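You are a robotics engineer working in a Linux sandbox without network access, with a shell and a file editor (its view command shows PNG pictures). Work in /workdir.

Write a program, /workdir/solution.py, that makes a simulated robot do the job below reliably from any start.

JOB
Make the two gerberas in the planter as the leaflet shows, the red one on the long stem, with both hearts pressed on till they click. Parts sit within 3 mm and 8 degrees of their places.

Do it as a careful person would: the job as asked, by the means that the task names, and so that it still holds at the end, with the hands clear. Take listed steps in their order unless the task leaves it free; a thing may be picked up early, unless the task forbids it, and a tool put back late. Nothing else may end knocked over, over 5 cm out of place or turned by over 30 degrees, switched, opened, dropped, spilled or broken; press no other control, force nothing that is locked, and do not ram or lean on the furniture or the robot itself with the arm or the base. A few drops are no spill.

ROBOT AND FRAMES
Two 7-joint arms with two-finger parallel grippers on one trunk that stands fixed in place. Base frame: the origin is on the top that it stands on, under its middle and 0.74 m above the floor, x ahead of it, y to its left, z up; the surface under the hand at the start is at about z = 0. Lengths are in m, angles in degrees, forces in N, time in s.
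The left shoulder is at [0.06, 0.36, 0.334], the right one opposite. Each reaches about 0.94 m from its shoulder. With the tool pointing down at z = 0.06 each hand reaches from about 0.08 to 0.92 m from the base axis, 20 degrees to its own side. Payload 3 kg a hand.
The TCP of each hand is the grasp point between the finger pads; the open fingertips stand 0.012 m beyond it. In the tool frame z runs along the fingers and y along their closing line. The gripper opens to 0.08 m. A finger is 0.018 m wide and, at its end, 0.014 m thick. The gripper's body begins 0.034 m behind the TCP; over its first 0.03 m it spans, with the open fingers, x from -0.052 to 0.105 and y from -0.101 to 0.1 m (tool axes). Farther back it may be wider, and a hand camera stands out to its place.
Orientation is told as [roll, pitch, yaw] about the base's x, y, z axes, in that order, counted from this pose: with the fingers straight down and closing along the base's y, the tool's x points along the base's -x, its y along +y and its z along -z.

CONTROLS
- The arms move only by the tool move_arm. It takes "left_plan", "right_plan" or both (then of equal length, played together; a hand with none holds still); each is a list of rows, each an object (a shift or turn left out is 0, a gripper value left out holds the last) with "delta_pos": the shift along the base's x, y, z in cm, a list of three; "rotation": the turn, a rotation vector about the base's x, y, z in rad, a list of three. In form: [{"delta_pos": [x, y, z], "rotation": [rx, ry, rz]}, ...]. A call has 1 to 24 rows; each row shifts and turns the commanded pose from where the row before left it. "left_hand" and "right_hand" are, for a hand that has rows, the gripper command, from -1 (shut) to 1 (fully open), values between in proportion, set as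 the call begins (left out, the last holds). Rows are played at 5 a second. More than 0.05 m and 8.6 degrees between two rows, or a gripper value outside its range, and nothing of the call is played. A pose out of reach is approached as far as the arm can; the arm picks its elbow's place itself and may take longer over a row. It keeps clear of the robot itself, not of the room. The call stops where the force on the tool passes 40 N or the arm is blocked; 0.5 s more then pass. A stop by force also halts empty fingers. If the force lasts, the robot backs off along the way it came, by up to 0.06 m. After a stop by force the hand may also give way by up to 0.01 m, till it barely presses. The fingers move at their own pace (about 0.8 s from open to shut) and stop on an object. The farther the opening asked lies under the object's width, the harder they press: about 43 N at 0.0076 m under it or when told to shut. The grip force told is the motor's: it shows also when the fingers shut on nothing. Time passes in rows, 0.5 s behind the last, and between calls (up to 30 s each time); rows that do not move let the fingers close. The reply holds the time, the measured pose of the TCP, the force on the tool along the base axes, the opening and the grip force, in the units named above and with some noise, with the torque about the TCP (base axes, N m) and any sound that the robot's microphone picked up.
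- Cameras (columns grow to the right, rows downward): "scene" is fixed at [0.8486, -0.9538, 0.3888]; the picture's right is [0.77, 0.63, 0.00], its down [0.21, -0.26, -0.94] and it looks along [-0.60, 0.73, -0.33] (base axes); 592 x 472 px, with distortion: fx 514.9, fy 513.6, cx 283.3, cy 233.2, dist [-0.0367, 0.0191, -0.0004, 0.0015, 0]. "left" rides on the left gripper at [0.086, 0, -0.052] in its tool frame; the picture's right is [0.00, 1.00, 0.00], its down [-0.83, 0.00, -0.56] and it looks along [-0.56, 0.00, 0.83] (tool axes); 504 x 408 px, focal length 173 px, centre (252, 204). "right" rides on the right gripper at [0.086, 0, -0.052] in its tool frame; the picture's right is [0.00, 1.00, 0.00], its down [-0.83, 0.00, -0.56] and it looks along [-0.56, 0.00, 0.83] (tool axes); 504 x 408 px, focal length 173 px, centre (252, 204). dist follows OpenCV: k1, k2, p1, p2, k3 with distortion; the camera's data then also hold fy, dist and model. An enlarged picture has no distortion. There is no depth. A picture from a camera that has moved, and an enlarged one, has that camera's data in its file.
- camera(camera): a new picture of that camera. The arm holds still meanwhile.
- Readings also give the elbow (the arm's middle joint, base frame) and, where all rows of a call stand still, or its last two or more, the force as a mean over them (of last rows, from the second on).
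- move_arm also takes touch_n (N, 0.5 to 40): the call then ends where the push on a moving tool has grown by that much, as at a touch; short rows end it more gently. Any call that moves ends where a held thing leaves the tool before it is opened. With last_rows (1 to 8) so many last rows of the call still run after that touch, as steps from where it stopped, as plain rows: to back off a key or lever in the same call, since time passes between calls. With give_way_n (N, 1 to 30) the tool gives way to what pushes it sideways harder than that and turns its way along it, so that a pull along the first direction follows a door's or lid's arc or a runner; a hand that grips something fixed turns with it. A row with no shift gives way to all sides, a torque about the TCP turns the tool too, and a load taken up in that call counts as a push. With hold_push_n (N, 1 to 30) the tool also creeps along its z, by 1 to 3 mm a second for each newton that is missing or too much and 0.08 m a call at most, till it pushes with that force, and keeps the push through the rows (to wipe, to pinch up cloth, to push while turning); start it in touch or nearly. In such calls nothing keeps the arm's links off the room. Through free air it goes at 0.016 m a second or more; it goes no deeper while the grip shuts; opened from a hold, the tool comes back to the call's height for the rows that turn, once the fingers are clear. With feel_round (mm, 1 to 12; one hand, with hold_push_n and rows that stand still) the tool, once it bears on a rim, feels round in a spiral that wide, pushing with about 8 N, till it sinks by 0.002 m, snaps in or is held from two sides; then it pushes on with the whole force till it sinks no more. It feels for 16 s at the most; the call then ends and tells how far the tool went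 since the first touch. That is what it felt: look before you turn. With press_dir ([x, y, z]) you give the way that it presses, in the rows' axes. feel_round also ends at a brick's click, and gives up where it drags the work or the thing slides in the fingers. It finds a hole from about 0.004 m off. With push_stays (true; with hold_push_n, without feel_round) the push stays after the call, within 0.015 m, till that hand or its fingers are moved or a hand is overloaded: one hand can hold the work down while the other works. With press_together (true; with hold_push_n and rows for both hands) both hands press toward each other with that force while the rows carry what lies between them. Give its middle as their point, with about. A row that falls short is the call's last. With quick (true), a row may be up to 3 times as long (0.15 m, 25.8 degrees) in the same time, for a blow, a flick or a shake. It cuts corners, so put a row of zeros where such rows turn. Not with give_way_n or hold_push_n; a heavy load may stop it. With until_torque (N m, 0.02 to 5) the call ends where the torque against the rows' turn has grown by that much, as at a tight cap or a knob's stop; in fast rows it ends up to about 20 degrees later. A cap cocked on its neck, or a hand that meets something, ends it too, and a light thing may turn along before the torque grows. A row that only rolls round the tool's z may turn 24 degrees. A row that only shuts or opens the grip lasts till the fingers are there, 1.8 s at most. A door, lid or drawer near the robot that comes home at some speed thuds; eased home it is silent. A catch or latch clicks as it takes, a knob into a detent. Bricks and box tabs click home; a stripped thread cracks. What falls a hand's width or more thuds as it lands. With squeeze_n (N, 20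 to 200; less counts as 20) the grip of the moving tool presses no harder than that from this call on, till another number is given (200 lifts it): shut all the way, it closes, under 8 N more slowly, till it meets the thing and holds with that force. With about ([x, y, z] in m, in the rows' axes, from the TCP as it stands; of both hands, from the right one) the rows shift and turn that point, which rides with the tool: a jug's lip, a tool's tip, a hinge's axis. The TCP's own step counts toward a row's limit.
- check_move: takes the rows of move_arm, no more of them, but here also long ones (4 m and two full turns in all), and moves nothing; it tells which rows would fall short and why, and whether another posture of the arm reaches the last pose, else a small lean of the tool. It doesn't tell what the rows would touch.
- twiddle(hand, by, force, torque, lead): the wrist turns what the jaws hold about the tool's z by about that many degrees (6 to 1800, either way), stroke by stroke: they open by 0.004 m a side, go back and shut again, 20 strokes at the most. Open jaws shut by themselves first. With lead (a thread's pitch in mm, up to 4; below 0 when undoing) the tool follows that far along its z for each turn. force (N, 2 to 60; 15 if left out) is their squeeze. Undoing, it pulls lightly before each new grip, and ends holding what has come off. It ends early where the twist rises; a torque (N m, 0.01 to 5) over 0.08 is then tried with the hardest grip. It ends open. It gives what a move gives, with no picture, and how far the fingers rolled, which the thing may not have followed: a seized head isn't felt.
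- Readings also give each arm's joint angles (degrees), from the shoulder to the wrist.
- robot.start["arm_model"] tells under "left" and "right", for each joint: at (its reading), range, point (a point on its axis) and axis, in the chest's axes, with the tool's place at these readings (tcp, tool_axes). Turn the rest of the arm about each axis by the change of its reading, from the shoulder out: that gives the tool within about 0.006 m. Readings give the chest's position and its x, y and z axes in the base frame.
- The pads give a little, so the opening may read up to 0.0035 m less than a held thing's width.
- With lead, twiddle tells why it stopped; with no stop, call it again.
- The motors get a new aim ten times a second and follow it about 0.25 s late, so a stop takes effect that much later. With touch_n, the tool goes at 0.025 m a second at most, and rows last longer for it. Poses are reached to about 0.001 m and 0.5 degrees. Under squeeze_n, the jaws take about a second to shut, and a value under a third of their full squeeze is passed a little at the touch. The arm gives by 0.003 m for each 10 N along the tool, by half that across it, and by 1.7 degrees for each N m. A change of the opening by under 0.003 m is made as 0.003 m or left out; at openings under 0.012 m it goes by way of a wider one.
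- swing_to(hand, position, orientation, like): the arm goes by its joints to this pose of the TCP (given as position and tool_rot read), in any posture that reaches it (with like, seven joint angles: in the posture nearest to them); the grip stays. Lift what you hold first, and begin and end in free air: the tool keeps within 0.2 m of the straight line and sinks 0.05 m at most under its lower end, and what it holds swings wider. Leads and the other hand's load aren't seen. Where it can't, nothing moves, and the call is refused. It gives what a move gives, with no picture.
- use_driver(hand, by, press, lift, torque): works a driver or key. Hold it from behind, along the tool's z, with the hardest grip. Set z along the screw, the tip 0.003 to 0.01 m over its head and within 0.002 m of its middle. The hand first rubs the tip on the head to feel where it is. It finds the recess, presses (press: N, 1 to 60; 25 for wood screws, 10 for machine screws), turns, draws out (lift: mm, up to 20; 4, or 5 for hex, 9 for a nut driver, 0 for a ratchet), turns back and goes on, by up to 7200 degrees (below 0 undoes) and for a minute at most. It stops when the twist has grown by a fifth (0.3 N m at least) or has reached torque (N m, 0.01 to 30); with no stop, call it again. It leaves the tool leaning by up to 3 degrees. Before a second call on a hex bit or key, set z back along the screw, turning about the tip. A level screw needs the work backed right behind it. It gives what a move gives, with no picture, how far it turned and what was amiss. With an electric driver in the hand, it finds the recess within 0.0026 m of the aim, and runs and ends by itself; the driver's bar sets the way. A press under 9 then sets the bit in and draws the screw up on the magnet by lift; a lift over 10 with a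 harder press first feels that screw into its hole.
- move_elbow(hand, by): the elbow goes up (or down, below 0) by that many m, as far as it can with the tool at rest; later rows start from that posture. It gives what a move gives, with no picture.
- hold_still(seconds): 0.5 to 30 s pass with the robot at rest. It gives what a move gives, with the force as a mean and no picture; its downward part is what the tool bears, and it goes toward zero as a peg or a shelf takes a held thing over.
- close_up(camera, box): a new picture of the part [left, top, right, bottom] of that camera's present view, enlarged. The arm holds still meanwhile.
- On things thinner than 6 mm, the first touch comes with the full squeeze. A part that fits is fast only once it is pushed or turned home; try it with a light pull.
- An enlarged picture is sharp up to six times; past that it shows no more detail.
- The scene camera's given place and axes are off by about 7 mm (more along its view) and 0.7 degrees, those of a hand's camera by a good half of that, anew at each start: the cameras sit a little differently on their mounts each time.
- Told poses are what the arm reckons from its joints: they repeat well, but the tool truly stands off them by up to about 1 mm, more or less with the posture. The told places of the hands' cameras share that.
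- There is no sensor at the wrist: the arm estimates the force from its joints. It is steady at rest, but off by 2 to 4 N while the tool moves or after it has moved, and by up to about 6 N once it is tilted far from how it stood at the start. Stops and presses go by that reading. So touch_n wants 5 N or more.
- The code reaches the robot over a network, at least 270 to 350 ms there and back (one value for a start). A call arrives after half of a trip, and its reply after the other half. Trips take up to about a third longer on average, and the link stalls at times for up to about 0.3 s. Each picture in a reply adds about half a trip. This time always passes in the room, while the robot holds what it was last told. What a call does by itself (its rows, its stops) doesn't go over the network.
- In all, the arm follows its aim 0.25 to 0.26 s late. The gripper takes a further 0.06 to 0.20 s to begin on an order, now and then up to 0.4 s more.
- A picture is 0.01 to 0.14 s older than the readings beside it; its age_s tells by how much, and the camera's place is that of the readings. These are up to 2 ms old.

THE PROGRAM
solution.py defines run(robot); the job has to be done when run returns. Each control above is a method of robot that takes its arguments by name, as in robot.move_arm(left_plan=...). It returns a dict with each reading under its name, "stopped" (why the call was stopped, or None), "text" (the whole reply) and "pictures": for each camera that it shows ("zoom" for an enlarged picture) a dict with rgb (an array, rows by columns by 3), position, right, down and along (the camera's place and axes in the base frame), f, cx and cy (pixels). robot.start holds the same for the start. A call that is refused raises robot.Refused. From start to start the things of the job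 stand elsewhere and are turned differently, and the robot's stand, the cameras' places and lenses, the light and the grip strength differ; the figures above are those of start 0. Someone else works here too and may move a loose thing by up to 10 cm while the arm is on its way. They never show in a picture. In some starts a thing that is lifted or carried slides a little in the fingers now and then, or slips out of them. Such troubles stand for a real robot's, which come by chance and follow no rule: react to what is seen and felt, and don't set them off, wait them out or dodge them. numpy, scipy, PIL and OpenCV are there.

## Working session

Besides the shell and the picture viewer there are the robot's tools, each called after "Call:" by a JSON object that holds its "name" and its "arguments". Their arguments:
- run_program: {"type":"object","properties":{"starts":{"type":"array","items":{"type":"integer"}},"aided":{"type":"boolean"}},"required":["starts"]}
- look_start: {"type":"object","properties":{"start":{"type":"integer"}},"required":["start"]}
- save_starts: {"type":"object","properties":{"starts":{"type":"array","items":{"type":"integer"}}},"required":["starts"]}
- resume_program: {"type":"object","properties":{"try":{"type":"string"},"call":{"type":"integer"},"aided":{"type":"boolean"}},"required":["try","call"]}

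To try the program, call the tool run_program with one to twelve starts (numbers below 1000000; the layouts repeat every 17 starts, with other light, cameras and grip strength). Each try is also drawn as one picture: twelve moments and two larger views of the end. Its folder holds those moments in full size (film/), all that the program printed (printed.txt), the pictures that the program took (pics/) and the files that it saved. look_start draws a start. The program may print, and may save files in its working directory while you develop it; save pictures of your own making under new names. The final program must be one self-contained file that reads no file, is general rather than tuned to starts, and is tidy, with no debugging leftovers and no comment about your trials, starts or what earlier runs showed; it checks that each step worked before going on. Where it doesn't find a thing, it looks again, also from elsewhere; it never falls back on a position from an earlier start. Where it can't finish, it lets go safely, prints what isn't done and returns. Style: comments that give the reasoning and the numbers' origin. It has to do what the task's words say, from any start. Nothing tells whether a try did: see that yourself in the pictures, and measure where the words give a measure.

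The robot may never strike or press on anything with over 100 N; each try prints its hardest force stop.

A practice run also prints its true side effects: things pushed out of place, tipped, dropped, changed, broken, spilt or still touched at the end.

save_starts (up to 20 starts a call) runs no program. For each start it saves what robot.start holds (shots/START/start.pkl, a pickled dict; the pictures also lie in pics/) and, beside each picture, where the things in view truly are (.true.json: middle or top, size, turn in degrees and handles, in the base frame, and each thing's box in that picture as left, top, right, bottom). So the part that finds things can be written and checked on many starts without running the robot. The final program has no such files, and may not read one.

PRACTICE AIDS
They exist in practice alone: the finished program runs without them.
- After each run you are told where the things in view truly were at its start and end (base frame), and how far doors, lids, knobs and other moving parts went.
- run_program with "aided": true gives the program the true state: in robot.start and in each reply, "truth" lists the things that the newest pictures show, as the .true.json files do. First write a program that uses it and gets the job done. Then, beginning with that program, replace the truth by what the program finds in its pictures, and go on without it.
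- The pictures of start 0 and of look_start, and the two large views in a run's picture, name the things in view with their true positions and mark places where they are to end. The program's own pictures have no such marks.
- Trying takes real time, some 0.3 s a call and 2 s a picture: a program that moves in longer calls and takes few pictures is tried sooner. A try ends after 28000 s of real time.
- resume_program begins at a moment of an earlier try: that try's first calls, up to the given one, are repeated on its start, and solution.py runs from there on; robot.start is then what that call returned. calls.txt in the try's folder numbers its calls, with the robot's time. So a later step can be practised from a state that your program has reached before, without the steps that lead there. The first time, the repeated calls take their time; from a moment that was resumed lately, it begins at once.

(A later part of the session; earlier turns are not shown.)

```bash
cd /workdir; cat src/d_hand.py src/e_find.py
```

```text
# ---------------------------------------------------------------- one arm, hand and camera

CAMERA = np.array([0.086, 0, -0.052])                       # in the tool's axes, as drawn
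CAMERA_AXES = np.array([[0, 1, 0], [-0.8267, 0, -0.5626], [-0.5626, 0, 0.8267]]).T


class Trouble(Exception):
    """A step did not work out; what was begun has to be taken up anew."""


class Lost(Trouble):
    """A thing is not where it was last seen."""


class Hand:
    """Commands to one arm. The readings are shared with the other hand."""

    def __init__(self, robot, name, readings):
        self.robot, self.name, self.readings = robot, name, readings
        self.arm = Arm(name, robot.start)
        self.lens = robot.start["pictures"][name]
        self.other = None
        self.mount = np.zeros(6)        # how the camera sits off its drawn place: shift and turn, in its axes
        self.calibrated = False
        self.held = None                # the part in the fingers, in the tool's axes
        self.bias = 0                   # what to add to where its outline seems to be
        self.strain = np.zeros(3)       # how far the arm's aim lies beyond the tool, which bears on something
        self.sounds = ""
        self.shunned = []               # postures in which the present step has gone wrong

    @property
    def tcp(self):
        return np.array(self.readings[self.name + "_position"])

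    @property
    def axes(self):
        return Rotation.from_euler("xyz", self.readings[self.name + "_tool_rot"], degrees=True).as_matrix() @ TOOL_DOWN

    @property
    def q(self):
        return np.radians(self.readings[self.name + "_joint angles"]) * self.arm.sign

    @property
    def opening(self):
        return self.readings[self.name + "_width"]

    @property
    def force(self):
        return np.array(self.readings[self.name + "_wrist_force"])

    def load(self):
        return self.held.balls() if self.held else ()

    def carried(self, part=None):
        """The held part, or another that is given in the tool's axes, in the base frame."""
        part = part or self.held
        return Part(part.kind, self.tcp + self.axes @ part.point, self.axes @ part.axis)

    def call(self, control, **arguments):
        try:
            reply = getattr(self.robot, control)(**arguments)
        except self.robot.Refused as refusal:
            raise Trouble(f"{control} was refused: {refusal}") from None
        self.readings.update((key, reply[key]) for key in reply.keys() & self.readings.keys())
        self.sounds += str(reply.get("heard", ""))
        return reply

    def rows(self, shift, spin=np.zeros(3), step=0.03):
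        n = int(np.clip(np.ceil(max(np.linalg.norm(shift) / step, np.linalg.norm(spin) / 0.1)), 1, 24))
        return {self.name + "_plan": [{"delta_pos": (100 * shift / n).tolist(), "rotation": (spin / n).tolist()}] * n}

    def push(self, shift, force):
        """Move slowly against something, until the push has grown by the force. Tells whether the tool bears on it."""
        aim = self.tcp + self.strain + shift
        stopped = self.call("move_arm", touch_n=force, **self.rows(shift, step=0.002))["stopped"]
        self.strain = np.zeros(3) if stopped else aim - self.tcp
        return bool(stopped) or self.strain[2] < -0.0012

    def go(self, tcp, axes=None, wary=False):
        """Move straight through free air; a wary move ends at a touch."""
        for _ in range(2):
            spin = np.zeros(3) if axes is None else Rotation.from_matrix(axes @ self.axes.T).as_rotvec()
            rows, self.strain = self.rows(tcp - self.tcp - self.strain, spin), np.zeros(3)
            stopped = self.call("move_arm", **rows, **(dict(touch_n=10) if wary else {}))["stopped"]
            if stopped:
                break
            if np.linalg.norm(tcp - self.tcp) < 0.003:
                return
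        raise Trouble(f"the {self.name} hand did not get there: {stopped or 'out of reach'}")

    def rise(self, height):
        self.go(self.tcp + height * UP)

    def settle(self, place, spot=np.zeros(3)):
        """Bring a spot that rides with the tool within 0.7 mm of a place; the joints don't move by much less."""
        for _ in range(4):
            miss = place - self.tcp - self.axes @ spot
            if np.linalg.norm(miss) < 0.0007:
                return
            self.go(self.tcp + miss)

    def can_go(self, tcp):
        """Whether the robot's own guard against meeting itself lets the hand go straight there."""
        return not any("fall short" in key for key in self.call("check_move", **self.rows(tcp - self.tcp)))

    def swing(self, goal):
        """Move the joints straight to a posture, in legs short enough for swing_to's own limits."""
        self.strain = np.zeros(3)
        legs = int(np.ceil((abs(goal - self.q) / [0.8, 0.7, 0.9, 0.9, 1.2, 1.0, 2.2]).max()))
        for q in np.linspace(self.q, goal, legs + 1)[1:]:
            tcp, axes = self.arm.frames(q)[6]
            try:
                reply = self.call(
                    "swing_to", hand=self.name, position=tcp.tolist(), like=np.degrees(q * self.arm.sign).tolist(),
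                    orientation=Rotation.from_matrix(axes @ TOOL_DOWN).as_euler("xyz", degrees=True).tolist())
            except Trouble:
                reply = self.trace(q)
            if reply["stopped"] or np.linalg.norm(tcp - self.tcp) > 0.01:
                raise Trouble(f"the {self.name} arm's swing was stopped: {reply['stopped']}")

    def trace(self, goal):
        """The same way in rows, which may pass nearer to the other arm than swing_to does."""
        tcp, axes = self.arm.frames(np.linspace(self.q, goal, 25))[6]
        spins = Rotation.from_matrix(axes[1:] @ np.swapaxes(axes[:-1], 1, 2)).as_rotvec()
        plan = {self.name + "_plan": [{"delta_pos": (100 * shift).tolist(), "rotation": spin.tolist()}
                                      for shift, spin in zip(np.diff(tcp, axis=0), spins)]}
        if any("fall short" in key for key in self.call("check_move", **plan)):
            raise Trouble(f"the {self.name} arm would meet the robot itself")
        return self.call("move_arm", **plan)

    def grip(self, opening):
        self.call("move_arm", **{self.name + "_plan": [{}], self.name + "_hand": opening / 0.04 - 1})

    def holds(self, kind):
        """The pads give, so the opening reads up to 3.5 mm under the width."""
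        return -0.0036 < self.opening - kind.width < 0.003

    def check_held(self):
        if self.held and not self.holds(self.held.kind):
            kind, self.held = self.held.kind, None
            raise Lost(f"the {kind.name} has slipped out of the fingers")

    def seated(self, eye, axes):
        """The camera's true place and axes, from those that it has as drawn."""
        return eye + axes @ self.mount[:3], axes @ Rotation.from_rotvec(self.mount[3:]).as_matrix()

    def seen_through(self, picture):
        """A picture that this camera has just taken."""
        axes = np.column_stack([picture["right"], picture["down"], picture["along"]])
        return View(picture, *self.seated(self.tcp + axes @ (CAMERA @ CAMERA_AXES), axes))

    def look(self):
        return self.seen_through(self.call("camera", camera=self.name)["pictures"][self.name])

    def look_closely(self, places):
        """The whole picture at four times the size, with the detail filled in where these places are."""
        whole = self.look()
        width, height = whole.size
        rgb = cv2.resize(whole.rgb, None, fx=4, fy=4, interpolation=cv2.INTER_CUBIC)
        tiles, counts = np.unique(np.floor(whole.pixels(places) / whole.size * 4).astype(int), axis=0, return_counts=True)
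        for (i, j), count in zip(tiles, counts):
            if 0 <= i < 4 and 0 <= j < 4 and count > 0.01 * len(places):
                box = (np.array([i, j, i + 1, j + 1]) * np.tile(whole.size, 2) / 4).tolist()
                tile = self.call("close_up", camera=self.name, box=box)["pictures"]["zoom"]["rgb"]
                area = rgb[j * height:(j + 1) * height, i * width:(i + 1) * width]
                # Each picture has its own exposure.
                gain = np.median(area, (0, 1)) / np.maximum(np.median(tile, (0, 1)), 1)
                area[:] = np.clip(cv2.resize(np.asarray(tile), (width, height)) * gain, 0, 255)
        cx, cy = 4 * (whole.middle + 0.5)
        return View(dict(rgb=rgb, f=4 * whole.f, cx=cx, cy=cy), whole.eye, whole.axes)

    def look_at(self, points, margin):
        """An enlarged picture that holds these points with a margin round them."""
        right, down, along = (self.axes @ CAMERA_AXES).T
        whole = self.seen_through(dict(self.lens, right=right, down=down, along=along))
        points = np.reshape(points, (-1, 3))
        pixels, margin = whole.pixels(points), margin * max(map(whole.scale, points))
        # Six times is the most that shows more detail.
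        half = whole.size * np.clip(((np.ptp(pixels, axis=0) / 2 + margin) / whole.size).max(), 1 / 12, 1 / 2)
        middle = np.clip((pixels.min(0) + pixels.max(0)) / 2, half, whole.size - half)
        box = np.r_[middle - half, middle + half].tolist()
        return self.seen_through(self.call("close_up", camera=self.name, box=box)["pictures"]["zoom"])

    def seen(self, expected, whole=True):
        """A part between the fingers as the camera shows it, both in the tool's axes.
        It is taken to be as high as expected, but for a whole stem, which shows its own height and lean."""
        part = self.carried(expected)
        outline = outline_of(part.kind)
        views = [self.look_at([part.point, part.point - 0.06 * part.axis], 0.015) if part.kind in STEMS
                 else self.look_at(part.point, part.kind.width + 0.003)]
        ray, match = outline.sight(views[0], part.point, part.axis, 0.006)
        eye, axis = views[0].eye, part.axis
        point = eye + ray * ((part.point - eye) @ axis / (ray @ axis))
        if match < 0.3:
            raise Lost(f"the {part.kind.name} is not between the fingers as it should be")
        if whole and part.kind in STEMS:
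            views.append(self.look_at(part.foot(), 0.03))
            point, axis, _ = stem_outline(part.kind).polish(views, point, axis, 0.0003 * np.eye(3), 0.003 * across(axis))
        return Part(part.kind, (point - self.tcp) @ self.axes, axis @ self.axes)


# ---------------------------------------------------------------- finding things from high above

CELL = 0.002
GRID = np.moveaxis(np.mgrid[-0.2:0.95:CELL, -0.9:0.9:CELL, 0:1], 0, -1)[:, :, 0]      # all the table within reach
FELT = np.array([0.194, 0.054])             # the planter's green top, inside its frame
SOCKET_PITCH, HOLE_PITCH = 0.119, 0.1       # of the planter and of the block


def features(view):
    """Rays to a picture's SIFT features, and their descriptors."""
    grey = cv2.cvtColor(view.rgb, cv2.COLOR_RGB2GRAY)
    size = 1000 / view.size[0]
    grey = cv2.resize(grey, None, fx=size, fy=size, interpolation=cv2.INTER_AREA if size < 1 else cv2.INTER_CUBIC)
    spots, descriptors = cv2.SIFT_create(3000).detectAndCompute(grey, None)
    return view.rays((np.reshape([spot.pt for spot in spots], (-1, 2)) + 0.5) / size - 0.5), descriptors


def stereo(one, two):
    """The places of features that two views share."""
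    (a, ours), (b, theirs), base = features(one), features(two), two.eye - one.eye
    if min(len(a), len(b)) < 2:
        return np.zeros((0, 3))
    # Partners lie in one plane with both eyes, up to the cameras' errors of about 1.5 degrees.
    possible = (abs(unit(np.cross(a, base)) @ b.T) < 0.025).astype(np.uint8)
    pairs = [best[0] for best in cv2.BFMatcher().knnMatch(ours, theirs, 2, mask=possible)
             if len(best) == 2 and best[0].distance < 0.7 * best[1].distance]
    a, b = a[[pair.queryIdx for pair in pairs]], b[[pair.trainIdx for pair in pairs]]
    cos = dot(a, b)
    depth = (a @ base - cos * (b @ base)) / np.maximum(1 - cos * cos, 1e-6)
    return (one.eye + a * depth[:, None])[(depth > 0) & (cos < 0.996)]


def find_leaflet(pairs):
    """The leaflet, from pairs of views: most features lie on its print, in a plane of known lean."""
    points = np.vstack([stereo(*pair) for pair in pairs])
    points = points[(points[:, 2] > 0.015) & (points[:, 2] < LEAFLET_HEIGHT + 0.01) & (apart(points, 0) < 1.2)]
    if len(points) < 40:
        return None
    setback = points[:, 2] * np.tan(LEAFLET_LEAN)

    def off(x):
        return points @ heading(x[0]) - setback - x[1]

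    guess = max(((yaw, offset) for yaw in np.radians(np.arange(-120, 121, 3)) for offset in np.arange(0.1, 1, 0.008)),
                key=lambda x: (abs(off(x)) < 0.008).sum())
    yaw, offset = least_squares(off, guess, loss="cauchy", f_scale=0.004).x
    back = heading(yaw)
    along = points[abs(off((yaw, offset))) < 0.012] @ np.cross(UP, back)
    along = max((along[abs(along - middle) < LEAFLET_WIDTH / 2] for middle in along), key=len, default=along)
    if len(along) < 40:
        return None
    first, last = np.percentile(along, [1, 99])
    # Where the print hasn't all been seen, the rest of it may lie to either side.
    half = LEAFLET_WIDTH - 0.01 - (last - first) / 2
    return back * offset + np.cross(UP, back) * (first + last) / 2, back, half


def work_area(room, points):
    """Whether table places lie within the arms' reach and before the strip along the wall."""
    middle, back, _ = room.leaflet
    return ((points - middle) @ back < STORE_FRONT + 0.02) & (apart(points, 0) < 0.92)


class Chart:
    """A view with its colours counted from the table's own, which takes out the light's cast."""

    def __init__(self, view, room):
        self.view = view
        self.free = work_area(room, GRID)
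        # The leaflet has flowers and hearts printed on it.
        middle, back, half = room.leaflet
        slope = LEAFLET_HEIGHT * (UP + back * np.tan(LEAFLET_LEAN))
        self.cover(np.array([middle + up * slope + side * half * np.cross(UP, back) for up in (0.02, 1) for side in (-1, 1)]))
        table = self.sample(GRID[::5, ::5])[(self.free & (GRID[..., 0] > 0.1) & (apart(GRID, 0) < 0.6))[::5, ::5]]
        table = table[table.any(1)]
        self.white = np.median(np.log(table + 10.0), axis=0) if len(table) else np.full(3, np.log(200.0))

    def sample(self, points):
        pixels = self.view.pixels(points).astype(np.float32)
        return cv2.remap(self.view.rgb, pixels[..., 0], pixels[..., 1], cv2.INTER_LINEAR)

    def shows(self, colour, points):
        """Where a two-dimensional array of places has a colour. The limits lie midway between the
        things' logarithms of red over green, green over blue and brightness (given in brackets)."""
        r, g, b = np.moveaxis(np.log(self.sample(points) + 10.0) - self.white, -1, 0)
        warm, yellow, bright = r - g, g - b, np.maximum(r, g)
        tests = {"red": [warm > 0.55],                                                          # (1.0, -0.1, 0)
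                 "yellow": [yellow > 0.7, warm > -0.05, warm < 0.55, bright > -0.4],            # (0.2, 1.1, 0.1)
                 "green": [warm < -0.12, yellow > 0.03],                                        # (-0.3, 0.3, -0.5)
                 "brown": [warm > 0.05, warm < 0.55, yellow > 0, bright < -0.35],               # (0.2, 0.2, -0.7)
                 "wood": [warm > 0.1, warm < 0.4, yellow > 0.08, yellow < 0.4, bright > -0.6],  # (0.2, 0.2, -0.15)
                 "table": [abs(warm) < 0.1, abs(yellow) < 0.15, bright > -0.45]}
        return np.logical_and.reduce(tests[colour])

    def cover(self, corners):
        """Leave out what lies behind a convex thing with these corners."""
        flat = self.view.at_height(self.view.pixels(corners), 0.005)
        cells = np.clip((flat - GRID[0, 0])[:, 1::-1] / CELL, -9999, 9999).round().astype(np.int32)
        self.free = cv2.fillConvexPoly(self.free.astype(np.uint8), cv2.convexHull(cells), 0) > 0

    def cover_box(self, box, size):
        corners = np.array([(x, y, z) for x in (-0.5, 0.5) for y in (-0.5, 0.5) for z in (-1, 0)])
        self.cover(box[0] + corners * (size + [0.008, 0.008, 0]) @ turn(2, box[1]).T)

    def cover_part(self, part):
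        rim = np.array([heading(a) for a in np.arange(12) * np.pi / 6]) * (part.kind.radius + 0.004)
        self.cover(np.vstack([part.point + rim, part.foot() + rim]))

    def mask(self, colour, height):
        """Where the plane at a height shows a colour, but for what is covered."""
        points = GRID + height * UP
        eye = self.view.eye
        behind = ((eye + (points - eye) * (eye[2] - 0.005) / (eye[2] - height) - GRID[0, 0]) / CELL).astype(np.float32)
        free = cv2.remap(self.free.astype(np.uint8), behind[..., 1], behind[..., 0], cv2.INTER_NEAREST)
        return self.shows(colour, points) * free.astype(np.float32)

    def discs(self, kind, height):
        """(score, place) for the blobs of a kind's size and colour, with none of that colour round them."""
        radius = np.hypot(*np.mgrid[-30:31, -30:31]) * CELL - kind.radius
        score = contrast(self.mask(kind.colour, height), radius < -0.002, (radius > 0.003) & (radius < 0.012))
        # A sepal ring's leaves fill two thirds of their circle.
        score /= 0.65 if kind is SEPAL else 1
        found = []
        while score.max() > 0.6:
            place = GRID.reshape(-1, 3)[score.argmax()]
            # Things on the floor beyond the table's edge have no table round them.
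            round_it = place + (kind.radius + 0.015) * np.array([[heading(a) for a in np.arange(24) * np.pi / 12]])
            if height > 0.05 or self.shows("table", round_it).mean() > 0.4:
                found.append((score.max(), place))
            score[apart(GRID, place) < kind.radius + 0.01] = 0
        return found

    def oblong(self, colour, height, size, known):
        """Score, middle and yaw of the best rectangle of a colour.
        A half hidden one fits in many places, so the known place, if any, has a head start."""
        mask, best = self.mask(colour, height), (0, GRID[0, 0], known[1] if known else 0)
        offsets = np.moveaxis(np.mgrid[-56:57, -56:57], 0, -1) * CELL
        for step, count in ((10, 9), (1.5, 4)):
            for yaw in best[2] + np.radians(step) * np.arange(-count, count + 1):
                over = (abs(offsets @ turn(2, yaw)[:2, :2]) - size / 2).max(-1)
                score = contrast(mask, over < 0, (over > 0.002) & (over < 0.012))
                if known and abs(np.sin(yaw - known[1])) < 0.04:
                    score += 0.08 * (apart(GRID, known[0]) < 0.004)
                best = max(best, (score.max(), GRID.reshape(-1, 3)[score.argmax()], yaw), key=lambda option: option[0])
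        return best

    def stem(self, kind, feet):
        """For stems standing at these places: how green their length is, and how bare beyond their ends."""
        def green(heights):
            return self.shows("green", feet[:, None] + heights[:, None] * UP).mean(1)

        beyond = np.r_[np.linspace(0, 0.018, 6), kind.height + np.linspace(0.012, 0.035, 8)]
        return green(np.linspace(BLOCK[2] + 0.005, kind.height, 30)) - 0.5 * green(beyond)


def contrast(mask, inside, outside):
    return cv2.filter2D(mask, -1, inside / inside.sum() - outside / outside.sum(), borderType=cv2.BORDER_CONSTANT)


def find_box(charts, colour, height, size, known):
    """Middle and yaw of a box from the views that show it about as well as the best one, or None."""
    found = sorted((chart.oblong(colour, height, size, known) for chart in charts), key=lambda option: -option[0])
    score, middle, yaw = found[0]
    found = [option for option in found if option[0] > score - 0.1 and apart(option[1], middle) < 0.025]
    if score < 0.5:
        return None
    return np.mean([option[1] for option in found], axis=0), np.angle(sum(np.exp(2j * option[2]) for option in found)) / 2


def find_stems(charts, block, kinds):
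    """Stems of these kinds in the block's two holes, as far as they show."""
    near = np.mgrid[-0.014:0.0141:0.001, -0.014:0.0141:0.001, 0:1].reshape(3, -1).T
    found = {}
    for side in (-1, 1):
        feet = level(block[0]) + side * HOLE_PITCH / 2 * heading(block[1]) + near
        for kind in kinds:
            # Each view may be off by a few millimetres, so each finds its own best place.
            scores = [chart.stem(kind, feet) - 8 * apart(near, 0) for chart in charts]
            weights = np.array([max(score.max(), 0.01) ** 4 for score in scores])
            foot = np.average([feet[score.argmax()] for score in scores], axis=0, weights=weights)
            found[side, kind] = np.mean([score.max() for score in scores]), Part(kind, foot + kind.height * UP)
    options = [[found[key] for key in zip(sides, kinds)] for sides in ((-1, 1), (1, -1))]
    return [part for score, part in max(options, key=lambda option: sum(score for score, _ in option)) if score > 0.3]


def find_discs(charts, kind, count, foot=0.0):
    """The best so many rings or hearts of a kind that lie at a height."""
    widest = foot + (0.007 if kind is HEART else 0.003)
    sightings = sorted((disc for chart in charts for disc in chart.discs(kind, widest)), key=lambda disc: -disc[0])
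    parts = []
    while sightings and len(parts) < count:
        score, place = sightings[0]
        same = [p for s, p in sightings if s > score - 0.1 and apart(p, place) < 0.025]
        parts.append(Part(kind, np.mean(same, axis=0) + (foot + kind.height) * UP))
        sightings = [(s, p) for s, p in sightings if apart(p, place) > 0.025]
    return parts
```

```bash
cd /workdir; sed -n 1,300p src/f_job.py
```

```text
# ---------------------------------------------------------------- routes

Route = namedtuple("Route", "pitch places aside scene")
Grasp = namedtuple("Grasp", "worth hand pitch shift direct")

PLACING_PITCHES = (0, 0.25, 0.5)            # a lowered camera would see the held part too flat
FETCHING_PITCHES = PLACING_PITCHES + (-0.18, -0.35, 0.68, 0.85)


def camera_side(axes):
    return unit(level(axes[..., 0]))


def pick_route(part, pitch, shift=0.0):
    """First look, way in and grip; and a second look from where the camera is nearly above the part.

    With a shift along the closing line, the hand keeps off something and one finger sweeps the part in."""
    grip = as_gripped(part.kind, pitch)
    grip.point[1] = shift
    camera = np.linalg.norm(np.cross(CAMERA - grip.point, grip.axis))

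    def places(axes):
        away = UP if part.kind in STEMS else -axes[..., 2]
        return [part.point - axes @ grip.point + distance * away for distance in (0.1, 0.06, 0.03, 0)]

    def aside(axes):
        return places(axes)[-1] + 0.04 * UP - (camera - 0.025) * camera_side(axes)

    # The part may lie close to others without harm, as it only rises from among them.
    load = [(x, y, z, radius - 0.02) for x, y, z, radius in grip.balls() if part.kind not in STEMS]
    opening = min(part.kind.width + 0.014 + 2 * abs(shift), 0.08)
    return Route(pitch, places, aside, dict(load=load, skip=[part], opening=opening))


def place_route(held, mouth, depth, skip):
    """First look, way down and seat for a held part whose foot goes in at the mouth; and a second look."""
    camera = CAMERA - held.foot()
    above, beside = camera @ held.axis, np.linalg.norm(np.cross(camera, held.axis))

    def past_the_part(axes, height, least):
        back = ((held.kind.radius + 0.012) * (height + above) - beside * height) / above
        return mouth - axes @ held.foot() + height * UP - max(back, least) * camera_side(axes)

    def places(axes):
        first = past_the_part(axes, 0.04 if held.kind in STEMS else 0.09, 0)
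        return [first] + [mouth - axes @ held.foot() + height * UP for height in (0.06, 0.01, -depth)]

    def aside(axes):
        return past_the_part(axes, 0.02, beside - 0.025)

    scene = dict(load=held.balls(), skip=skip, opening=held.kind.width + 0.012)
    return Route(np.arctan2(held.axis[0], -held.axis[2]), places, aside, scene)


def ways(room, hand, route):
    """The postures for a route, without those in which this step has gone wrong already."""
    return [way for way in postures(room, hand, route.pitch, route.places, route.aside, **route.scene)
            if not any(abs(way.q[-1] - q).max() < 0.25 for q in hand.shunned)]


def ease(room, hand, route):
    """The gap with which a hand can follow a route; beyond 2 cm it makes no difference."""
    return min(max([way.gap for way in ways(room, hand, route)], default=-1), 0.02)


# ---------------------------------------------------------------- the two arms at the table

class Bench:
    """Getting about, and knowing where things are."""

    def __init__(self, robot):
        readings = {key: value for key, value in robot.start.items() if key.startswith(("left_", "right_"))}
        left, right = self.hands = [Hand(robot, name, readings) for name in ("left", "right")]
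        left.other, right.other = right, left
        self.room = Room()
        self.flowers = ([], [])     # the parts fitted, from the stem up: yellow flower, red flower
        self.sockets = None
        self.table = None           # an outline within which there surely is table
        self.resting = set()

    def loose(self, kind=None):
        fitted = self.flowers[0] + self.flowers[1]
        return [part for part in self.room.parts if part not in fitted and kind in (None, part.kind)]

    def wanted(self, kind):
        """How many parts of a kind must be lying about."""
        used = self.flowers[0] + self.flowers[1] + [hand.held for hand in self.hands if hand.held]
        return sum(step.count(kind) for step in STEPS) - sum(part.kind is kind for part in used)

    def follow(self, hand, goals):
        """Swing to the first of some postures to which there is a free way."""
        for goal in goals:
            way = joint_path(self.room, hand, goal, load=hand.load())
            if way is not None:
                self.resting.discard(hand)
                for station in way:
                    hand.swing(station)
                return True
        return False

    def withdraw(self, hand):
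        """Leave the other arm room to turn."""
        if hand not in self.resting and in_its_sweep(hand, hand.q):
            q = high_stations(hand.arm, [hand.q[6]])
            q = q[~in_its_sweep(hand, q) & (gaps(self.room, hand, q, load=hand.load(), other_q=hand.other.q) > AMPLE)]
            self.follow(hand, q[np.argsort(np.linalg.norm(q - hand.q, axis=1))][:3])

    def rest(self, hand, keep_clear):
        """Have an arm wait where it leaves the other one these postures."""
        best = max([gap for _, gap in rest_postures(self.room, hand, keep_clear)[:1]], default=0)
        if hand not in self.resting or arms_apart(hand, hand.q, keep_clear).min() < min(best, 0.045) - 0.005:
            self.withdraw(hand.other)
            if self.follow(hand, [q for q, _ in rest_postures(self.room, hand, keep_clear)[:4]]):
                self.resting.add(hand)
        return hand in self.resting

    def travel(self, hand, q):
        """Bring a hand to the first of some postures, with the other arm out of the way of them all."""
        for _ in range(2):
            if self.rest(hand.other, q) and self.follow(hand, q[:1]):
                return
            self.rest(hand, hand.other.q[None])
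        raise Trouble(f"no free way for the {hand.name} arm")

    def approach(self, hand, route):
        """Go to a route's first place in the best posture. Returns the tool's axes."""
        for _ in range(6):
            way = next(iter(ways(self.room, hand, route)), None)
            if way is None:
                break
            try:
                self.travel(hand, way.q)
                if hand.can_go(route.places(way.axes)[-1]):
                    return way.axes
            except Trouble as trouble:
                print(trouble)
            hand.check_held()
            hand.shunned.append(way.q[-1])
        raise Trouble(f"the {hand.name} hand has no room there")

    # ------------------------------------------------------------ looking round

    def survey(self):
        """Find the leaflet, which tells where the wall is; then all the rest; then set the cameras up."""
        views = {hand: [hand.seen_through(hand.lens)] for hand in self.hands}
        pairs = []
        for spin, lift in ((0, 0.1), (1.0, 0.08), (-2.0, -0.08)):
            for hand in self.hands:
                if spin:
                    hand.go(hand.tcp, turn(2, spin) @ hand.axes, wary=True)
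                    views[hand].append(hand.look())
                hand.go(hand.tcp + lift * (UP + 0.5 * unit(level(hand.arm.shoulder - hand.tcp))))
                views[hand].append(hand.look())
                pairs.append(views[hand][-2:])
            self.room.leaflet = find_leaflet(pairs)
            if self.room.leaflet:
                break
        else:
            raise Trouble("the leaflet was not found")
        # Until the things are found, keep above the tallest of them.
        self.room.floor = LONG_STEM.height + 0.02
        overviews = self.take_stock()
        self.room.floor = 0.0
        for hand in self.hands:
            try:
                self.calibrate(hand)
            except Trouble as trouble:
                print(trouble)
                return self.take_stock()
            for view in views[hand] + [view for seer, view in overviews if seer is hand]:
                view.eye, view.axes = hand.seated(view.eye, view.axes)
        # The same pictures now place everything to about 2 mm.
        self.room.leaflet = find_leaflet(pairs + [(views[hand][-1], view) for hand, view in overviews]) or self.room.leaflet
        self.sockets = self.room.planter = self.room.block = None
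        self.read([view for _, view in overviews])

    def take_stock(self):
        """Look down from high above, from more and more places until nothing is missing."""
        places, overviews = GRID[::10, ::10].reshape(-1, 3), []
        places = places[work_area(self.room, places) & (places[:, 0] > 0) & (abs(places[:, 1]) < 0.65)]
        for inward in (0.7, 0.1, 1.3):
            for hand in self.hands:
                self.withdraw(hand)
            free = [hand for hand in self.hands if not hand.held]
            for hand in free:
                goals = [held_high(-np.sign(hand.arm.shoulder[1]) * (inward + more)) for more in (0, 0.2, -0.2, 0.5, -0.5)]
                if self.follow(hand, [q for q in goals if gaps(self.room, hand, q, other_q=hand.other.q) > AMPLE]):
                    self.resting.add(hand)
            overviews += [(hand, hand.look_closely(places)) for hand in free if hand in self.resting]
            if overviews and self.read([view for _, view in overviews]):
                break
        if self.sockets is None:
            raise Trouble("the planter was not found")
        return overviews

    def read(self, views):
        """Take the places of all things from some views. Tells whether all were found."""
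        room, charts = self.room, [Chart(view, self.room) for view in views]
        if not self.find_planter(charts):
            return False
        room.parts = self.flowers[0] + self.flowers[1]
        for chart in charts:
            chart.cover_box(room.planter, PLANTER)
            for part in room.parts:
                chart.cover_part(part)
        block = find_box(charts, "wood", 0.02, BLOCK[:2], room.block)
        if block:
            room.block = (block[0] + BLOCK[2] * UP, block[1])
            room.parts += find_stems(charts, room.block, [kind for kind in STEMS if self.wanted(kind)])
            for chart in charts:
                chart.cover_box(room.block, BLOCK)
        # Large rings come before small ones, for which a half hidden one could be taken.
        kinds = [kind for step in STEPS for kind in step]
        for kind in dict.fromkeys(kinds[2:]):
            for chart in charts:
                for part in self.loose():
                    chart.cover_part(part)
            room.parts += find_discs(charts, kind, self.wanted(kind))
        middle, back, half = room.leaflet
        corners = ([part.point for part in room.parts] + [hand.arm.shoulder for hand in self.hands]
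                   + [middle + side * half * np.cross(UP, back) for side in (-1, 1)])
        self.table = cv2.convexHull(np.float32(corners + ([] if self.table is None else self.table_corners))[:, :2].copy())
        self.table_corners = [(x, y, 0) for x, y in self.table[:, 0]]
        return bool(block) and all(len(self.loose(kind)) == self.wanted(kind) for kind in kinds)

    def find_planter(self, charts):
        """Place the sockets and the flowers in them: by the felt, or by the large rings once these hide it."""
        heads = [(flower[2], find_discs(charts, flower[2].kind, 1, flower[2].foot()[2]))
                 for flower in self.flowers if len(flower) > 2]
        if heads:
            shifts = [level(found[0].point - ring.point) for ring, found in heads if found]
            if not shifts:
                return False
            sockets = [self.sockets[0] + shifts[0], self.sockets[1] + shifts[-1]]
        else:
            box = find_box(charts, "green", PLANTER[2], FELT, self.room.planter)
            if box is None:
                return False
            # The planter is the same from both sides; seen from the robot, the red flower is to be on the left.
            to_red = np.cross(UP, box[0]) if self.sockets is None else self.sockets[1] - self.sockets[0]
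            half = SOCKET_PITCH / 2 * heading(box[1]) * np.sign(heading(box[1]) @ to_red)
            sockets = [box[0] + side * half + PLANTER[2] * UP for side in (-1, 1)]
        # What has been measured from close by is better than this, unless the planter has moved.
        if self.sockets is None or apart(np.array(sockets), self.sockets).max() > 0.008:
            for socket, flower in zip(sockets, self.flowers):
                for part in flower:
                    part.point = level(socket) + part.point[2] * UP
            x, y, _ = sockets[1] - sockets[0]
            self.sockets, self.room.planter = sockets, (np.mean(sockets, axis=0), np.arctan2(y, x))
        return True

    def calibrate(self, hand):
        """Find how the camera sits on the hand (off by some 4 mm and 0.4 degrees), from views of a hub.

        Turning the wrist shows the shift; views from several places with the same turn show the tilt."""
        def stations(ring, lift):
            return lambda axes: [ring.point + axes @ np.array(offset) + lift * UP for offset in (
                (0, 0, -0.23), (0.05, 0.06, -0.15), (0, 0, -0.07), (-0.07, 0, -0.07), (-0.04, -0.06, -0.15))]

        # Any hub will do that faces up: on the table, or else on a flower.
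        rings = [part for part in self.room.parts if part.kind not in STEMS + (HEART,)
                 and not any(part in flower[:-1] for flower in self.flowers)]
        options = [(way.worth - 0.15 * lift - 0.05 * (ring not in self.loose()), way, ring, lift)
                   for ring in rings for lift in (0, 0.05, 0.11)
                   for way in ways(self.room, hand, Route(0, stations(ring, lift), None, dict(opening=0.08)))[:1]]
        if not options:
            raise Trouble(f"no ring for setting up the {hand.name} camera")
        _, way, ring, lift = max(options, key=lambda option: option[0])
        hand.shunned.append(way.q[-1])
        rolls = np.tile(way.q[0], (24, 1))
        rolls[:, 6] = np.linspace(hand.arm.low[6] + 0.1, hand.arm.high[6] - 0.1, 24)
        rolls = rolls[gaps(self.room, hand, rolls, opening=0.08) > 0.02]
        rolls = [rolls[np.argmax(np.cos(rolls[:, 6] - way.q[0, 6] - by))] for by in (2.1, -2.1) if len(rolls)]
        sightings = []
        for k, q in enumerate(rolls + list(way.q)):
            if k <= len(rolls):
                self.travel(hand, np.vstack([q, way.q]))
            else:
                hand.go(hand.arm.frames(q)[6][0])
            view = hand.look_at(ring.point, 0.04)
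            ray, match = HUB_OUTLINE.sight(view, ring.point, UP, 0.025)
            if match < 0.4:
                raise Lost(f"the {ring.kind.name} is not where it was")
            sightings.append((view.eye, view.axes, ray @ view.axes))

        def misses(x):
            seat = Rotation.from_rotvec(x[3:6]).as_matrix()
            return np.ravel([np.cross(axes @ seat @ ray, x[6:] - eye - axes @ x[:3]) for eye, axes, ray in sightings])

        # The scales are the doubts: of a sighting, of the seat as the robot's data give it, of the arm's height.
        fit = least_squares(lambda x: np.r_[misses(x) / 0.0002, x[:3] / 0.003, x[3:6] / 0.005, (x[8] - ring.point[2]) / 0.0005],
                            np.r_[np.zeros(6), ring.point], x_scale=0.001)
        if abs(misses(fit.x)).max() > 0.0007:
            raise Lost(f"the views for setting up the {hand.name} camera disagree")
        hand.mount, hand.calibrated, hand.shunned = fit.x[:6], True, []

    def measure(self, hand, route, axes, outline, point, name):
        """Where a thing is, from the route's first look and, if there is room, from the second."""
```

```bash
cd /workdir; sed -n 300,560p src/f_job.py; cat dev_run.py dev_log.py dev_truth.py
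```

```text
        """Where a thing is, from the route's first look and, if there is room, from the second."""
        aside = route.aside(axes)
        q, free = hand.arm.solve(np.linspace(hand.tcp, aside, 4), axes, hand.arm.swivel(hand.q))
        clear = free.min() > 0.03 and gaps(self.room, hand, q, other_q=hand.other.q, low=True, **route.scene).min() > 0.008
        eyes, rays, height = [], [], point[2]
        for reach in (0.015, 0.004):
            view = hand.look_at(point, reach + 0.025)
            ray, match = outline.sight(view, point, UP, reach)
            if match < 0.35:
                raise Lost(f"the {name} is not where it was")
            eyes, rays = eyes + [view.eye], rays + [ray]
            point, miss = meeting_point(eyes, rays, height, 0.0007)
            if len(rays) == 2 or not clear or not hand.can_go(aside):
                break
            hand.go(aside, wary=True)
        if miss > 0.0008:
            raise Lost(f"two views of the {name} disagree")
        return point


# ---------------------------------------------------------------- the job

class Job(Bench):
    """Taking the parts and fitting them."""

    def destination(self, kind, flower, room):
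        """Where a part's foot goes in, how deep, and what it is meant to touch there."""
        if kind in STEMS:
            return self.sockets[flower], SOCKET_DEPTH, [room.planter]
        tip = self.sockets[flower] + (STEMS[flower].height - SOCKET_DEPTH) * UP
        rings = [step[flower] for step in STEPS].index(kind) - 1
        own = [part for part in room.parts if apart(part.point, tip) < 0.01]
        if self.flowers[flower]:
            tip = self.flowers[flower][0].point
        return tip, PIN - rings * SEPAL.height, own

    def in_bloom(self):
        """The room as it will be with both flowers standing."""
        room = Room()
        room.leaflet, room.planter, room.block = self.room.leaflet, self.room.planter, self.room.block
        room.parts = [part for part in self.loose() if part.kind not in STEMS]
        for socket, stem in zip(self.sockets, STEMS):
            tip = socket + (stem.height - SOCKET_DEPTH) * UP
            room.parts += [Part(stem, tip), Part(LARGE_RED, tip - 0.019 * UP), Part(SMALL_RED, tip - 0.008 * UP)]
        return room

    def choose(self, room, part, flower=None):
        """The best grasp: one with which the part goes straight to its flower, else one to fetch it to a better place."""
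        direct, fetch, placing = [], [], []
        for shift in (0, 0.021, -0.021):
            for pitch in FETCHING_PITCHES:
                for hand in self.hands:
                    # An upright tool grips best, and a hand that is at work already saves a change of arms.
                    cost = 0.008 * abs(pitch) + 0.15 * abs(shift) + 0.0005 * (hand in self.resting)
                    taking = ease(room, hand, pick_route(part, pitch, shift))
                    fetch.append(Grasp(taking - cost, hand, pitch, shift, False))
                    if flower is not None and pitch in PLACING_PITCHES and not shift:
                        fitting = ease(room, hand, place_route(as_gripped(part.kind, pitch), *self.destination(part.kind, flower, room)))
                        direct.append(Grasp(min(taking, fitting) - cost, hand, pitch, shift, True))
                        placing.append(fitting - cost)
                if max(grasp.worth for grasp in direct or fetch) > 0.018 - 0.008 * abs(pitch):
                    break
            if part.kind in STEMS or max(grasp.worth for grasp in fetch) > 0.012:
                break
        best, fetch = (max(grasps, key=lambda grasp: grasp.worth) for grasps in (direct or fetch, fetch))
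        return best if part.kind in STEMS or best.worth > min(fetch.worth, max(placing, default=1)) - 0.005 else fetch

    def pick(self, part, grasp):
        hand, kind, route = grasp.hand, part.kind, pick_route(part, grasp.pitch, grasp.shift)
        if not hand.calibrated:
            self.calibrate(hand)
        hand.grip(route.scene["opening"])
        axes = self.approach(hand, route)
        part.point = self.measure(hand, route, axes, outline_of(kind), part.point, kind.name)
        first, _, near, grip = route.places(axes)
        try:
            hand.go(near, axes, wary=True)
            hand.go(grip, wary=True)
            hand.settle(grip)
            expected = Part(kind, (part.point - hand.tcp) @ hand.axes, UP @ hand.axes)
            # Seen this flat, an outline's small errors count for more; they drop out of the part's later shifts.
            seen = hand.seen(expected, whole=False)
            if np.linalg.norm(seen.point - expected.point) > 0.003:
                raise Lost(f"the {kind.name} has moved")
            hand.bias = 0 if kind in STEMS else expected.point - seen.point
            hand.grip(0)
            if not hand.holds(kind):
                raise Lost(f"the fingers missed the {kind.name}")
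            expected.point[1] = 0
            held = hand.seen(expected, whole=False)
        except Trouble:
            hand.grip(route.scene["opening"])
            hand.go(hand.tcp + first - grip)
            raise
        hand.held = Part(kind, held.point + hand.bias, held.axis)
        self.room.parts.remove(part)
        hand.go(first)
        hand.check_held()
        if kind in STEMS:
            hand.held = hand.seen(hand.held)

    def lower(self, hand, mouth, depth):
        """Thread the held part and bring it to bear. Returns how far it stays above its seat."""
        foot = hand.held.foot()
        # The chamfers catch it from 1.9 mm off; where it lands on the rim, a step to each side is tried.
        for along, beside in ((0, 0), (0.002, 0), (-0.002, 0), (0, 0.002), (0, -0.002)):
            hand.settle(mouth + 0.003 * UP + along * camera_side(hand.axes) + beside * hand.axes[:, 1], foot)
            # Heights are known to about 2 mm, and the arm gives by 2 mm under a few newtons.
            bears = hand.push(-(0.007 + depth) * UP, 7) or hand.push(-0.003 * UP, 7)
            hand.check_held()
            short = hand.carried().foot()[2] - mouth[2] + depth
            if short < depth - 0.004:
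                break
            hand.rise(0.005)
        if not bears:
            raise Lost("there is nothing under the hand")
        return short

    def press_home(self, hand, spot, axis_place):
        """Press down in steps of some 7 N until the click is heard, keeping a spot of the tool over the stem's place."""
        hand.sounds, start = "", hand.force[2]
        while not hand.sounds and hand.force[2] - start < 26 and hand.strain[2] > -0.02:
            if hand.push(level(axis_place - hand.tcp - hand.axes @ spot) - 0.004 * UP, 15) and not hand.strain.any():
                break
        hand.rise(0.0005)
        return any(word in hand.sounds for word in ("snap", "click"))

    def place(self, hand, flower):
        kind, fitted = hand.held.kind, self.flowers[flower]
        mouth, depth, skip = self.destination(kind, flower, self.room)
        route = place_route(hand.held, mouth, depth, skip)
        axes = self.approach(hand, route)
        hand.check_held()
        if kind in STEMS:
            mouth = self.sockets[flower] = self.measure(hand, route, axes, SOCKET_OUTLINE, mouth, "socket")
        else:
            mouth = fitted[0].point = self.measure(hand, route, axes, pin_outline(len(fitted) - 1), mouth, "stem's tip")
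        hand.go(mouth + 0.015 * UP - axes @ hand.held.foot(), axes)
        hand.check_held()
        seen = hand.seen(hand.held)
        seen.point += hand.bias
        note("SLIDE", ((seen.point - hand.held.point) * 1000).round(2), np.degrees(seen.axis - hand.held.axis).round(1))
        hand.held = seen
        short = self.lower(hand, mouth, depth)
        note("SHORT", kind.name, round(1000 * short, 1))
        if short > (0.004 if kind is HEART else 0.0025):
            hand.rise(depth - short + 0.02)
            raise Trouble(f"the {kind.name} stopped {1000 * short:.0f} mm short of its seat")
        clicked = kind is not HEART or self.press_home(hand, hand.held.foot(), mouth)
        # The stem has 1 degree of play in its socket and stays as it is left, so it is set upright again.
        hand.go(hand.tcp + level(mouth - hand.carried().foot()))
        part = hand.carried()
        hand.grip(route.scene["opening"])
        hand.held = None
        fitted.append(part)
        self.room.parts.append(part)
        hand.rise(0.09)
        if not clicked:
            print("the heart did not click")

    def free_spot(self, hand, flower):
        """A bare place on the table that this hand reaches, and from which its part can go straight to its flower."""
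        room, kind = self.in_bloom(), hand.held.kind
        room.parts += self.loose(SHORT_STEM) + self.loose(LONG_STEM)
        grid = GRID[::17, ::17].reshape(-1, 3)
        grid = grid[[cv2.pointPolygonTest(self.table, (x, y), True) > 0.02 for x, y, _ in grid]]
        free = np.minimum.reduce([room.distance(grid + 0.01 * UP)] + [to_plinth(grid, h.arm.shoulder) for h in self.hands])
        target = self.destination(kind, flower, room)
        placer = max(self.hands, key=lambda h: ease(room, h, place_route(as_gripped(kind, 0), *target)) + 0.002 * (h is hand))
        # Room of more than 8 cm is no better; then the nearer place wins.
        worth = np.minimum(free - kind.radius, 0.08) - 0.05 * (apart(grid, hand.tcp) + apart(grid, target[0]))
        best, spot = SCANT, None
        for i in np.argsort(-worth):
            if best < 0.02 and free[i] > kind.radius + 0.015:
                gap = ease(room, placer, pick_route(Part(kind, grid[i] + kind.height * UP), 0))
                if gap > best:
                    gap = min(gap, ease(self.room, hand, place_route(hand.held, grid[i], 0, [])))
                if gap > best:
                    best, spot = gap, grid[i]
        if spot is None:
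            raise Trouble(f"no place to lay the {kind.name} down")
        return spot

    def lay_down(self, hand, flower):
        route = place_route(hand.held, self.free_spot(hand, flower), 0, [])
        axes = self.approach(hand, route)
        hand.check_held()
        hand.go(route.places(axes)[-2], axes, wary=True)
        hand.push(-0.013 * UP, 6)
        hand.check_held()
        hand.go(hand.tcp)
        part = hand.carried()
        hand.grip(route.scene["opening"])
        hand.held = None
        self.room.parts.append(Part(part.kind, level(part.point) + part.kind.height * UP))
        hand.go(hand.tcp - 0.09 * axes[:, 2])

    def clear_the_way(self):
        """Move one of the parts that the standing flowers would make hard to get at. Tells whether there was one."""
        for part in self.loose():
            if part.kind not in STEMS:
                later = self.choose(self.in_bloom(), part).worth
                if later < 0.008:
                    grasp = self.choose(self.room, part)
                    if grasp.worth > max(later + 0.004, -0.01):
                        self.pick(part, grasp)
                        self.lay_down(grasp.hand, int(part.kind.colour == "red"))
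                        return True
        return False

    def advance(self, kind, flower):
        """One try at the next part of a flower: it ends fitted, or laid where it is easier to take."""
        hand = next((hand for hand in self.hands if hand.held), None)
        if hand is None:
            if not self.flowers[0] and self.clear_the_way():
                return
            if not self.loose(kind):
                raise Lost(f"the {kind.name} was not found")
            grasp, part = max(((self.choose(self.room, part, flower), part) for part in self.loose(kind)),
                              key=lambda option: option[0].worth + 0.1 * option[0].direct)
            self.pick(part, grasp)
            hand = grasp.hand
            if not grasp.direct:
                return self.lay_down(hand, flower)
        route = place_route(hand.held, *self.destination(kind, flower, self.room))
        if hand.held.kind is kind and route.pitch > -0.1 and ease(self.room, hand, route) > 0:
            self.place(hand, flower)
        else:
            self.lay_down(hand, flower)

    def fit(self, kind, flower):
        before, lost = len(self.flowers[flower]), False
        for _ in range(6):
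            try:
                if lost:
                    self.take_stock()
                lost = False
                self.advance(kind, flower)
            except Trouble as trouble:
                print(trouble)
                lost = lost or isinstance(trouble, Lost)
            if len(self.flowers[flower]) > before:
                for hand in self.hands:
                    hand.shunned = []
                return
        raise Trouble(f"the {kind.name} could not be fitted")

    def work(self):
        self.survey()
        for step in STEPS:
            for flower, kind in enumerate(step):
                self.fit(kind, flower)
        for hand in self.hands:
            self.rest(hand, hand.other.q[None])

import sys
def note(*a): print(*a,file=LOG[0].file,flush=True)
LOG=[]
_print=print
def print(*a,**k):
    _print(*a,**k)
    if 'file' not in k: _print('>>>',*a,file=LOG[0].file,flush=True)
_sight=Outline.sight
def sight(self,view,point,axis,reach):
    ray,m=_sight(self,view,point,axis,reach); d=point-view.eye; off=ray*(d@axis/(ray@axis))-d
    LOG[0].cases.append(dict(pic=LOG[0].pics,eye=view.eye,axes=view.axes,f=view.f,middle=view.middle,point=point,axis=axis,reach=reach,who=sys._getframe(1).f_code.co_name,match=m,outline=(self.arcs,self.sides,self.rough,self.leaning)))
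    note('   sight %.2f'%m,(off*1000).round(1)); return ray,m
Outline.sight=sight
def odd():
    for t in LOG[0].truth or []:
        if t['name'] in NAMES and t['tilt']>3: note('>>> odd',t['name'],t['centre'],'yaw',t['yaw'],'tilt',t['tilt'],t['foot_top_z'])
_read=Bench.read
def read(self,views):
    r=_read(self,views); note('READ',r,[(p.kind.name[:9],*p.point[:2].round(3).tolist()) for p in self.loose()],np.round(self.room.planter[0],3) if self.room.planter else None); odd(); return r
Bench.read=read
_pick=Job.pick
def pick(self,part,g): note('PICK',part.kind.name,part.point.round(3),g.hand.name,'worth %.3f'%g.worth,g[2:]); return _pick(self,part,g)
Job.pick=pick
_seen=Hand.seen
def seen(self,e,whole=True):
    try: p=_seen(self,e,whole); note('   seen',(p.point*1000).round(1),np.degrees(p.axis[:2]).round(1)); return p
    finally:
        for t in self.robot.truth or []:
            if NAMES.get(t['name']) is e.kind and np.linalg.norm(t['centre']-self.tcp)<.09: note('   true middle in tool',((t['centre']-self.tcp)@self.axes*1000).round(1),'tilt',t['tilt'])
Hand.seen=seen
def run(robot):
    LOG.append(Logged(robot)); LOG[0].cases=[]; job=Job(LOG[0])
    try: job.work()
    except Trouble as t: print('GAVE UP',t)
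    finally: pickle.dump(LOG[0].cases,open('cases.pkl','wb'))
    for h in job.hands: note(h.name,'mount',(h.mount[:3]*1000).round(1),np.degrees(h.mount[3:]).round(2))

# ---- development only: a log of the calls
import pickle,time
class Logged:
    def __init__(self,robot):
        self.robot=robot; self.start=robot.start; self.Refused=robot.Refused; self.n=0; self.pics=0; self.truth=robot.start.get('truth'); self.file=open('log.txt','w'); self.t0=time.time()
    def __getattr__(self,name):
        def call(**k):
            import sys
            who=[]; f=sys._getframe(2)
            while f and len(who)<3:
                if f.f_code.co_name not in('call','run','<lambda>','<module>','_run_code','_run_module_code','run_path','_run_module_as_main'): who.append(f.f_code.co_name)
                f=f.f_back
            try: r=getattr(self.robot,name)(**k)
            except self.Refused as e:
                print('REFUSED',name,e,k.get('hand'),np.round(k.get('position',0),3),np.round(k.get('like',0)),file=self.file,flush=True); raise
            self.n+=1
            if r.get('truth') is not None and r.get('pictures'): self.truth=r['truth']
            n=k.get('hand') or k.get('camera') or ('left' if 'left_plan' in k else 'right')
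            line=f"{self.n} {time.time()-self.t0:.0f}s {name} {n} {'<'.join(who)}"
            if name in('camera','close_up'): self.pics+=1; line+=f' #{self.pics}'
            if n+'_position' in r:
                line+=f" t={r['clock']} {r[n+'_position']} {r[n+'_tool_rot']} F{r[n+'_wrist_force']} w={r[n+'_width']} q={np.round(r[n+'_joint angles']).astype(int).tolist()}".replace(', ',',')
                if 'like' in k: line+=' dq=%.1f'%abs(np.array(k['like'])-r[n+'_joint angles']).max()
            extra={a:b for a,b in r.items() if a not in self.start and 'mean' not in a and a not in('truth','pictures','taken','every row is in reach') and 'allow a turn' not in a and 'times' not in a}
            print(line,r.get('stopped') or '',extra or '',file=self.file,flush=True)
            return r
        return call

# ---- development only: the room from the true state
NAMES={'short green stem':SHORT_STEM,'long green stem':LONG_STEM,'green sepal ring':SEPAL,'large yellow petal ring':LARGE_YELLOW,'large red petal ring':LARGE_RED,'small yellow petal ring':SMALL_YELLOW,'small red petal ring':SMALL_RED,'brown flower heart':HEART}
def room_from_truth(job,T,first=True):
    room=job.room
    for t in T:
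        c=np.array(t['centre']); yaw=np.radians(t['yaw'])
        if t['name']=='leaflet':
            back=heading(yaw+np.pi/2); back*=np.sign(back@c)
            room.leaflet=(level(c)-back*0.0965,back,0.215)
        elif t['name']=='stick planter':
            if room.planter is None or apart(room.planter[0],c)>0.004:
                room.planter=(level(c)+UP*.052,yaw)
                s=[room.planter[0]+k*0.0595*heading(yaw) for k in(-1,1)]
                job.sockets=sorted(s,key=lambda p:p[1])
        elif t['name']=='stem block': room.block=(level(c)+UP*.03,yaw)
        elif t['name'] in NAMES:
            k=NAMES[t['name']]; p=level(c)+UP*k.height
            if t['foot_top_z'][0]>0.01 or t['tilt']>10: continue
            old=[o for o in job.loose(k) if apart(o.point,p)<0.12]
            if old and (not first or min(apart(o.point,p) for o in old)<.01): min(old,key=lambda o:apart(o.point,p)).point=p
            elif not any(h.held and h.held.kind is k and apart(h.tcp,p)<0.02 for h in job.hands): room.parts.append(Part(k,p))
    if first:
        m,b,_=room.leaflet; pts=[p.point for p in room.parts]+[m+k*.21*np.cross(UP,b) for k in(-1,1)]+[h.arm.shoulder for h in job.hands]
        job.table=cv2.convexHull(np.array(pts,np.float32)[:,:2].copy())
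```

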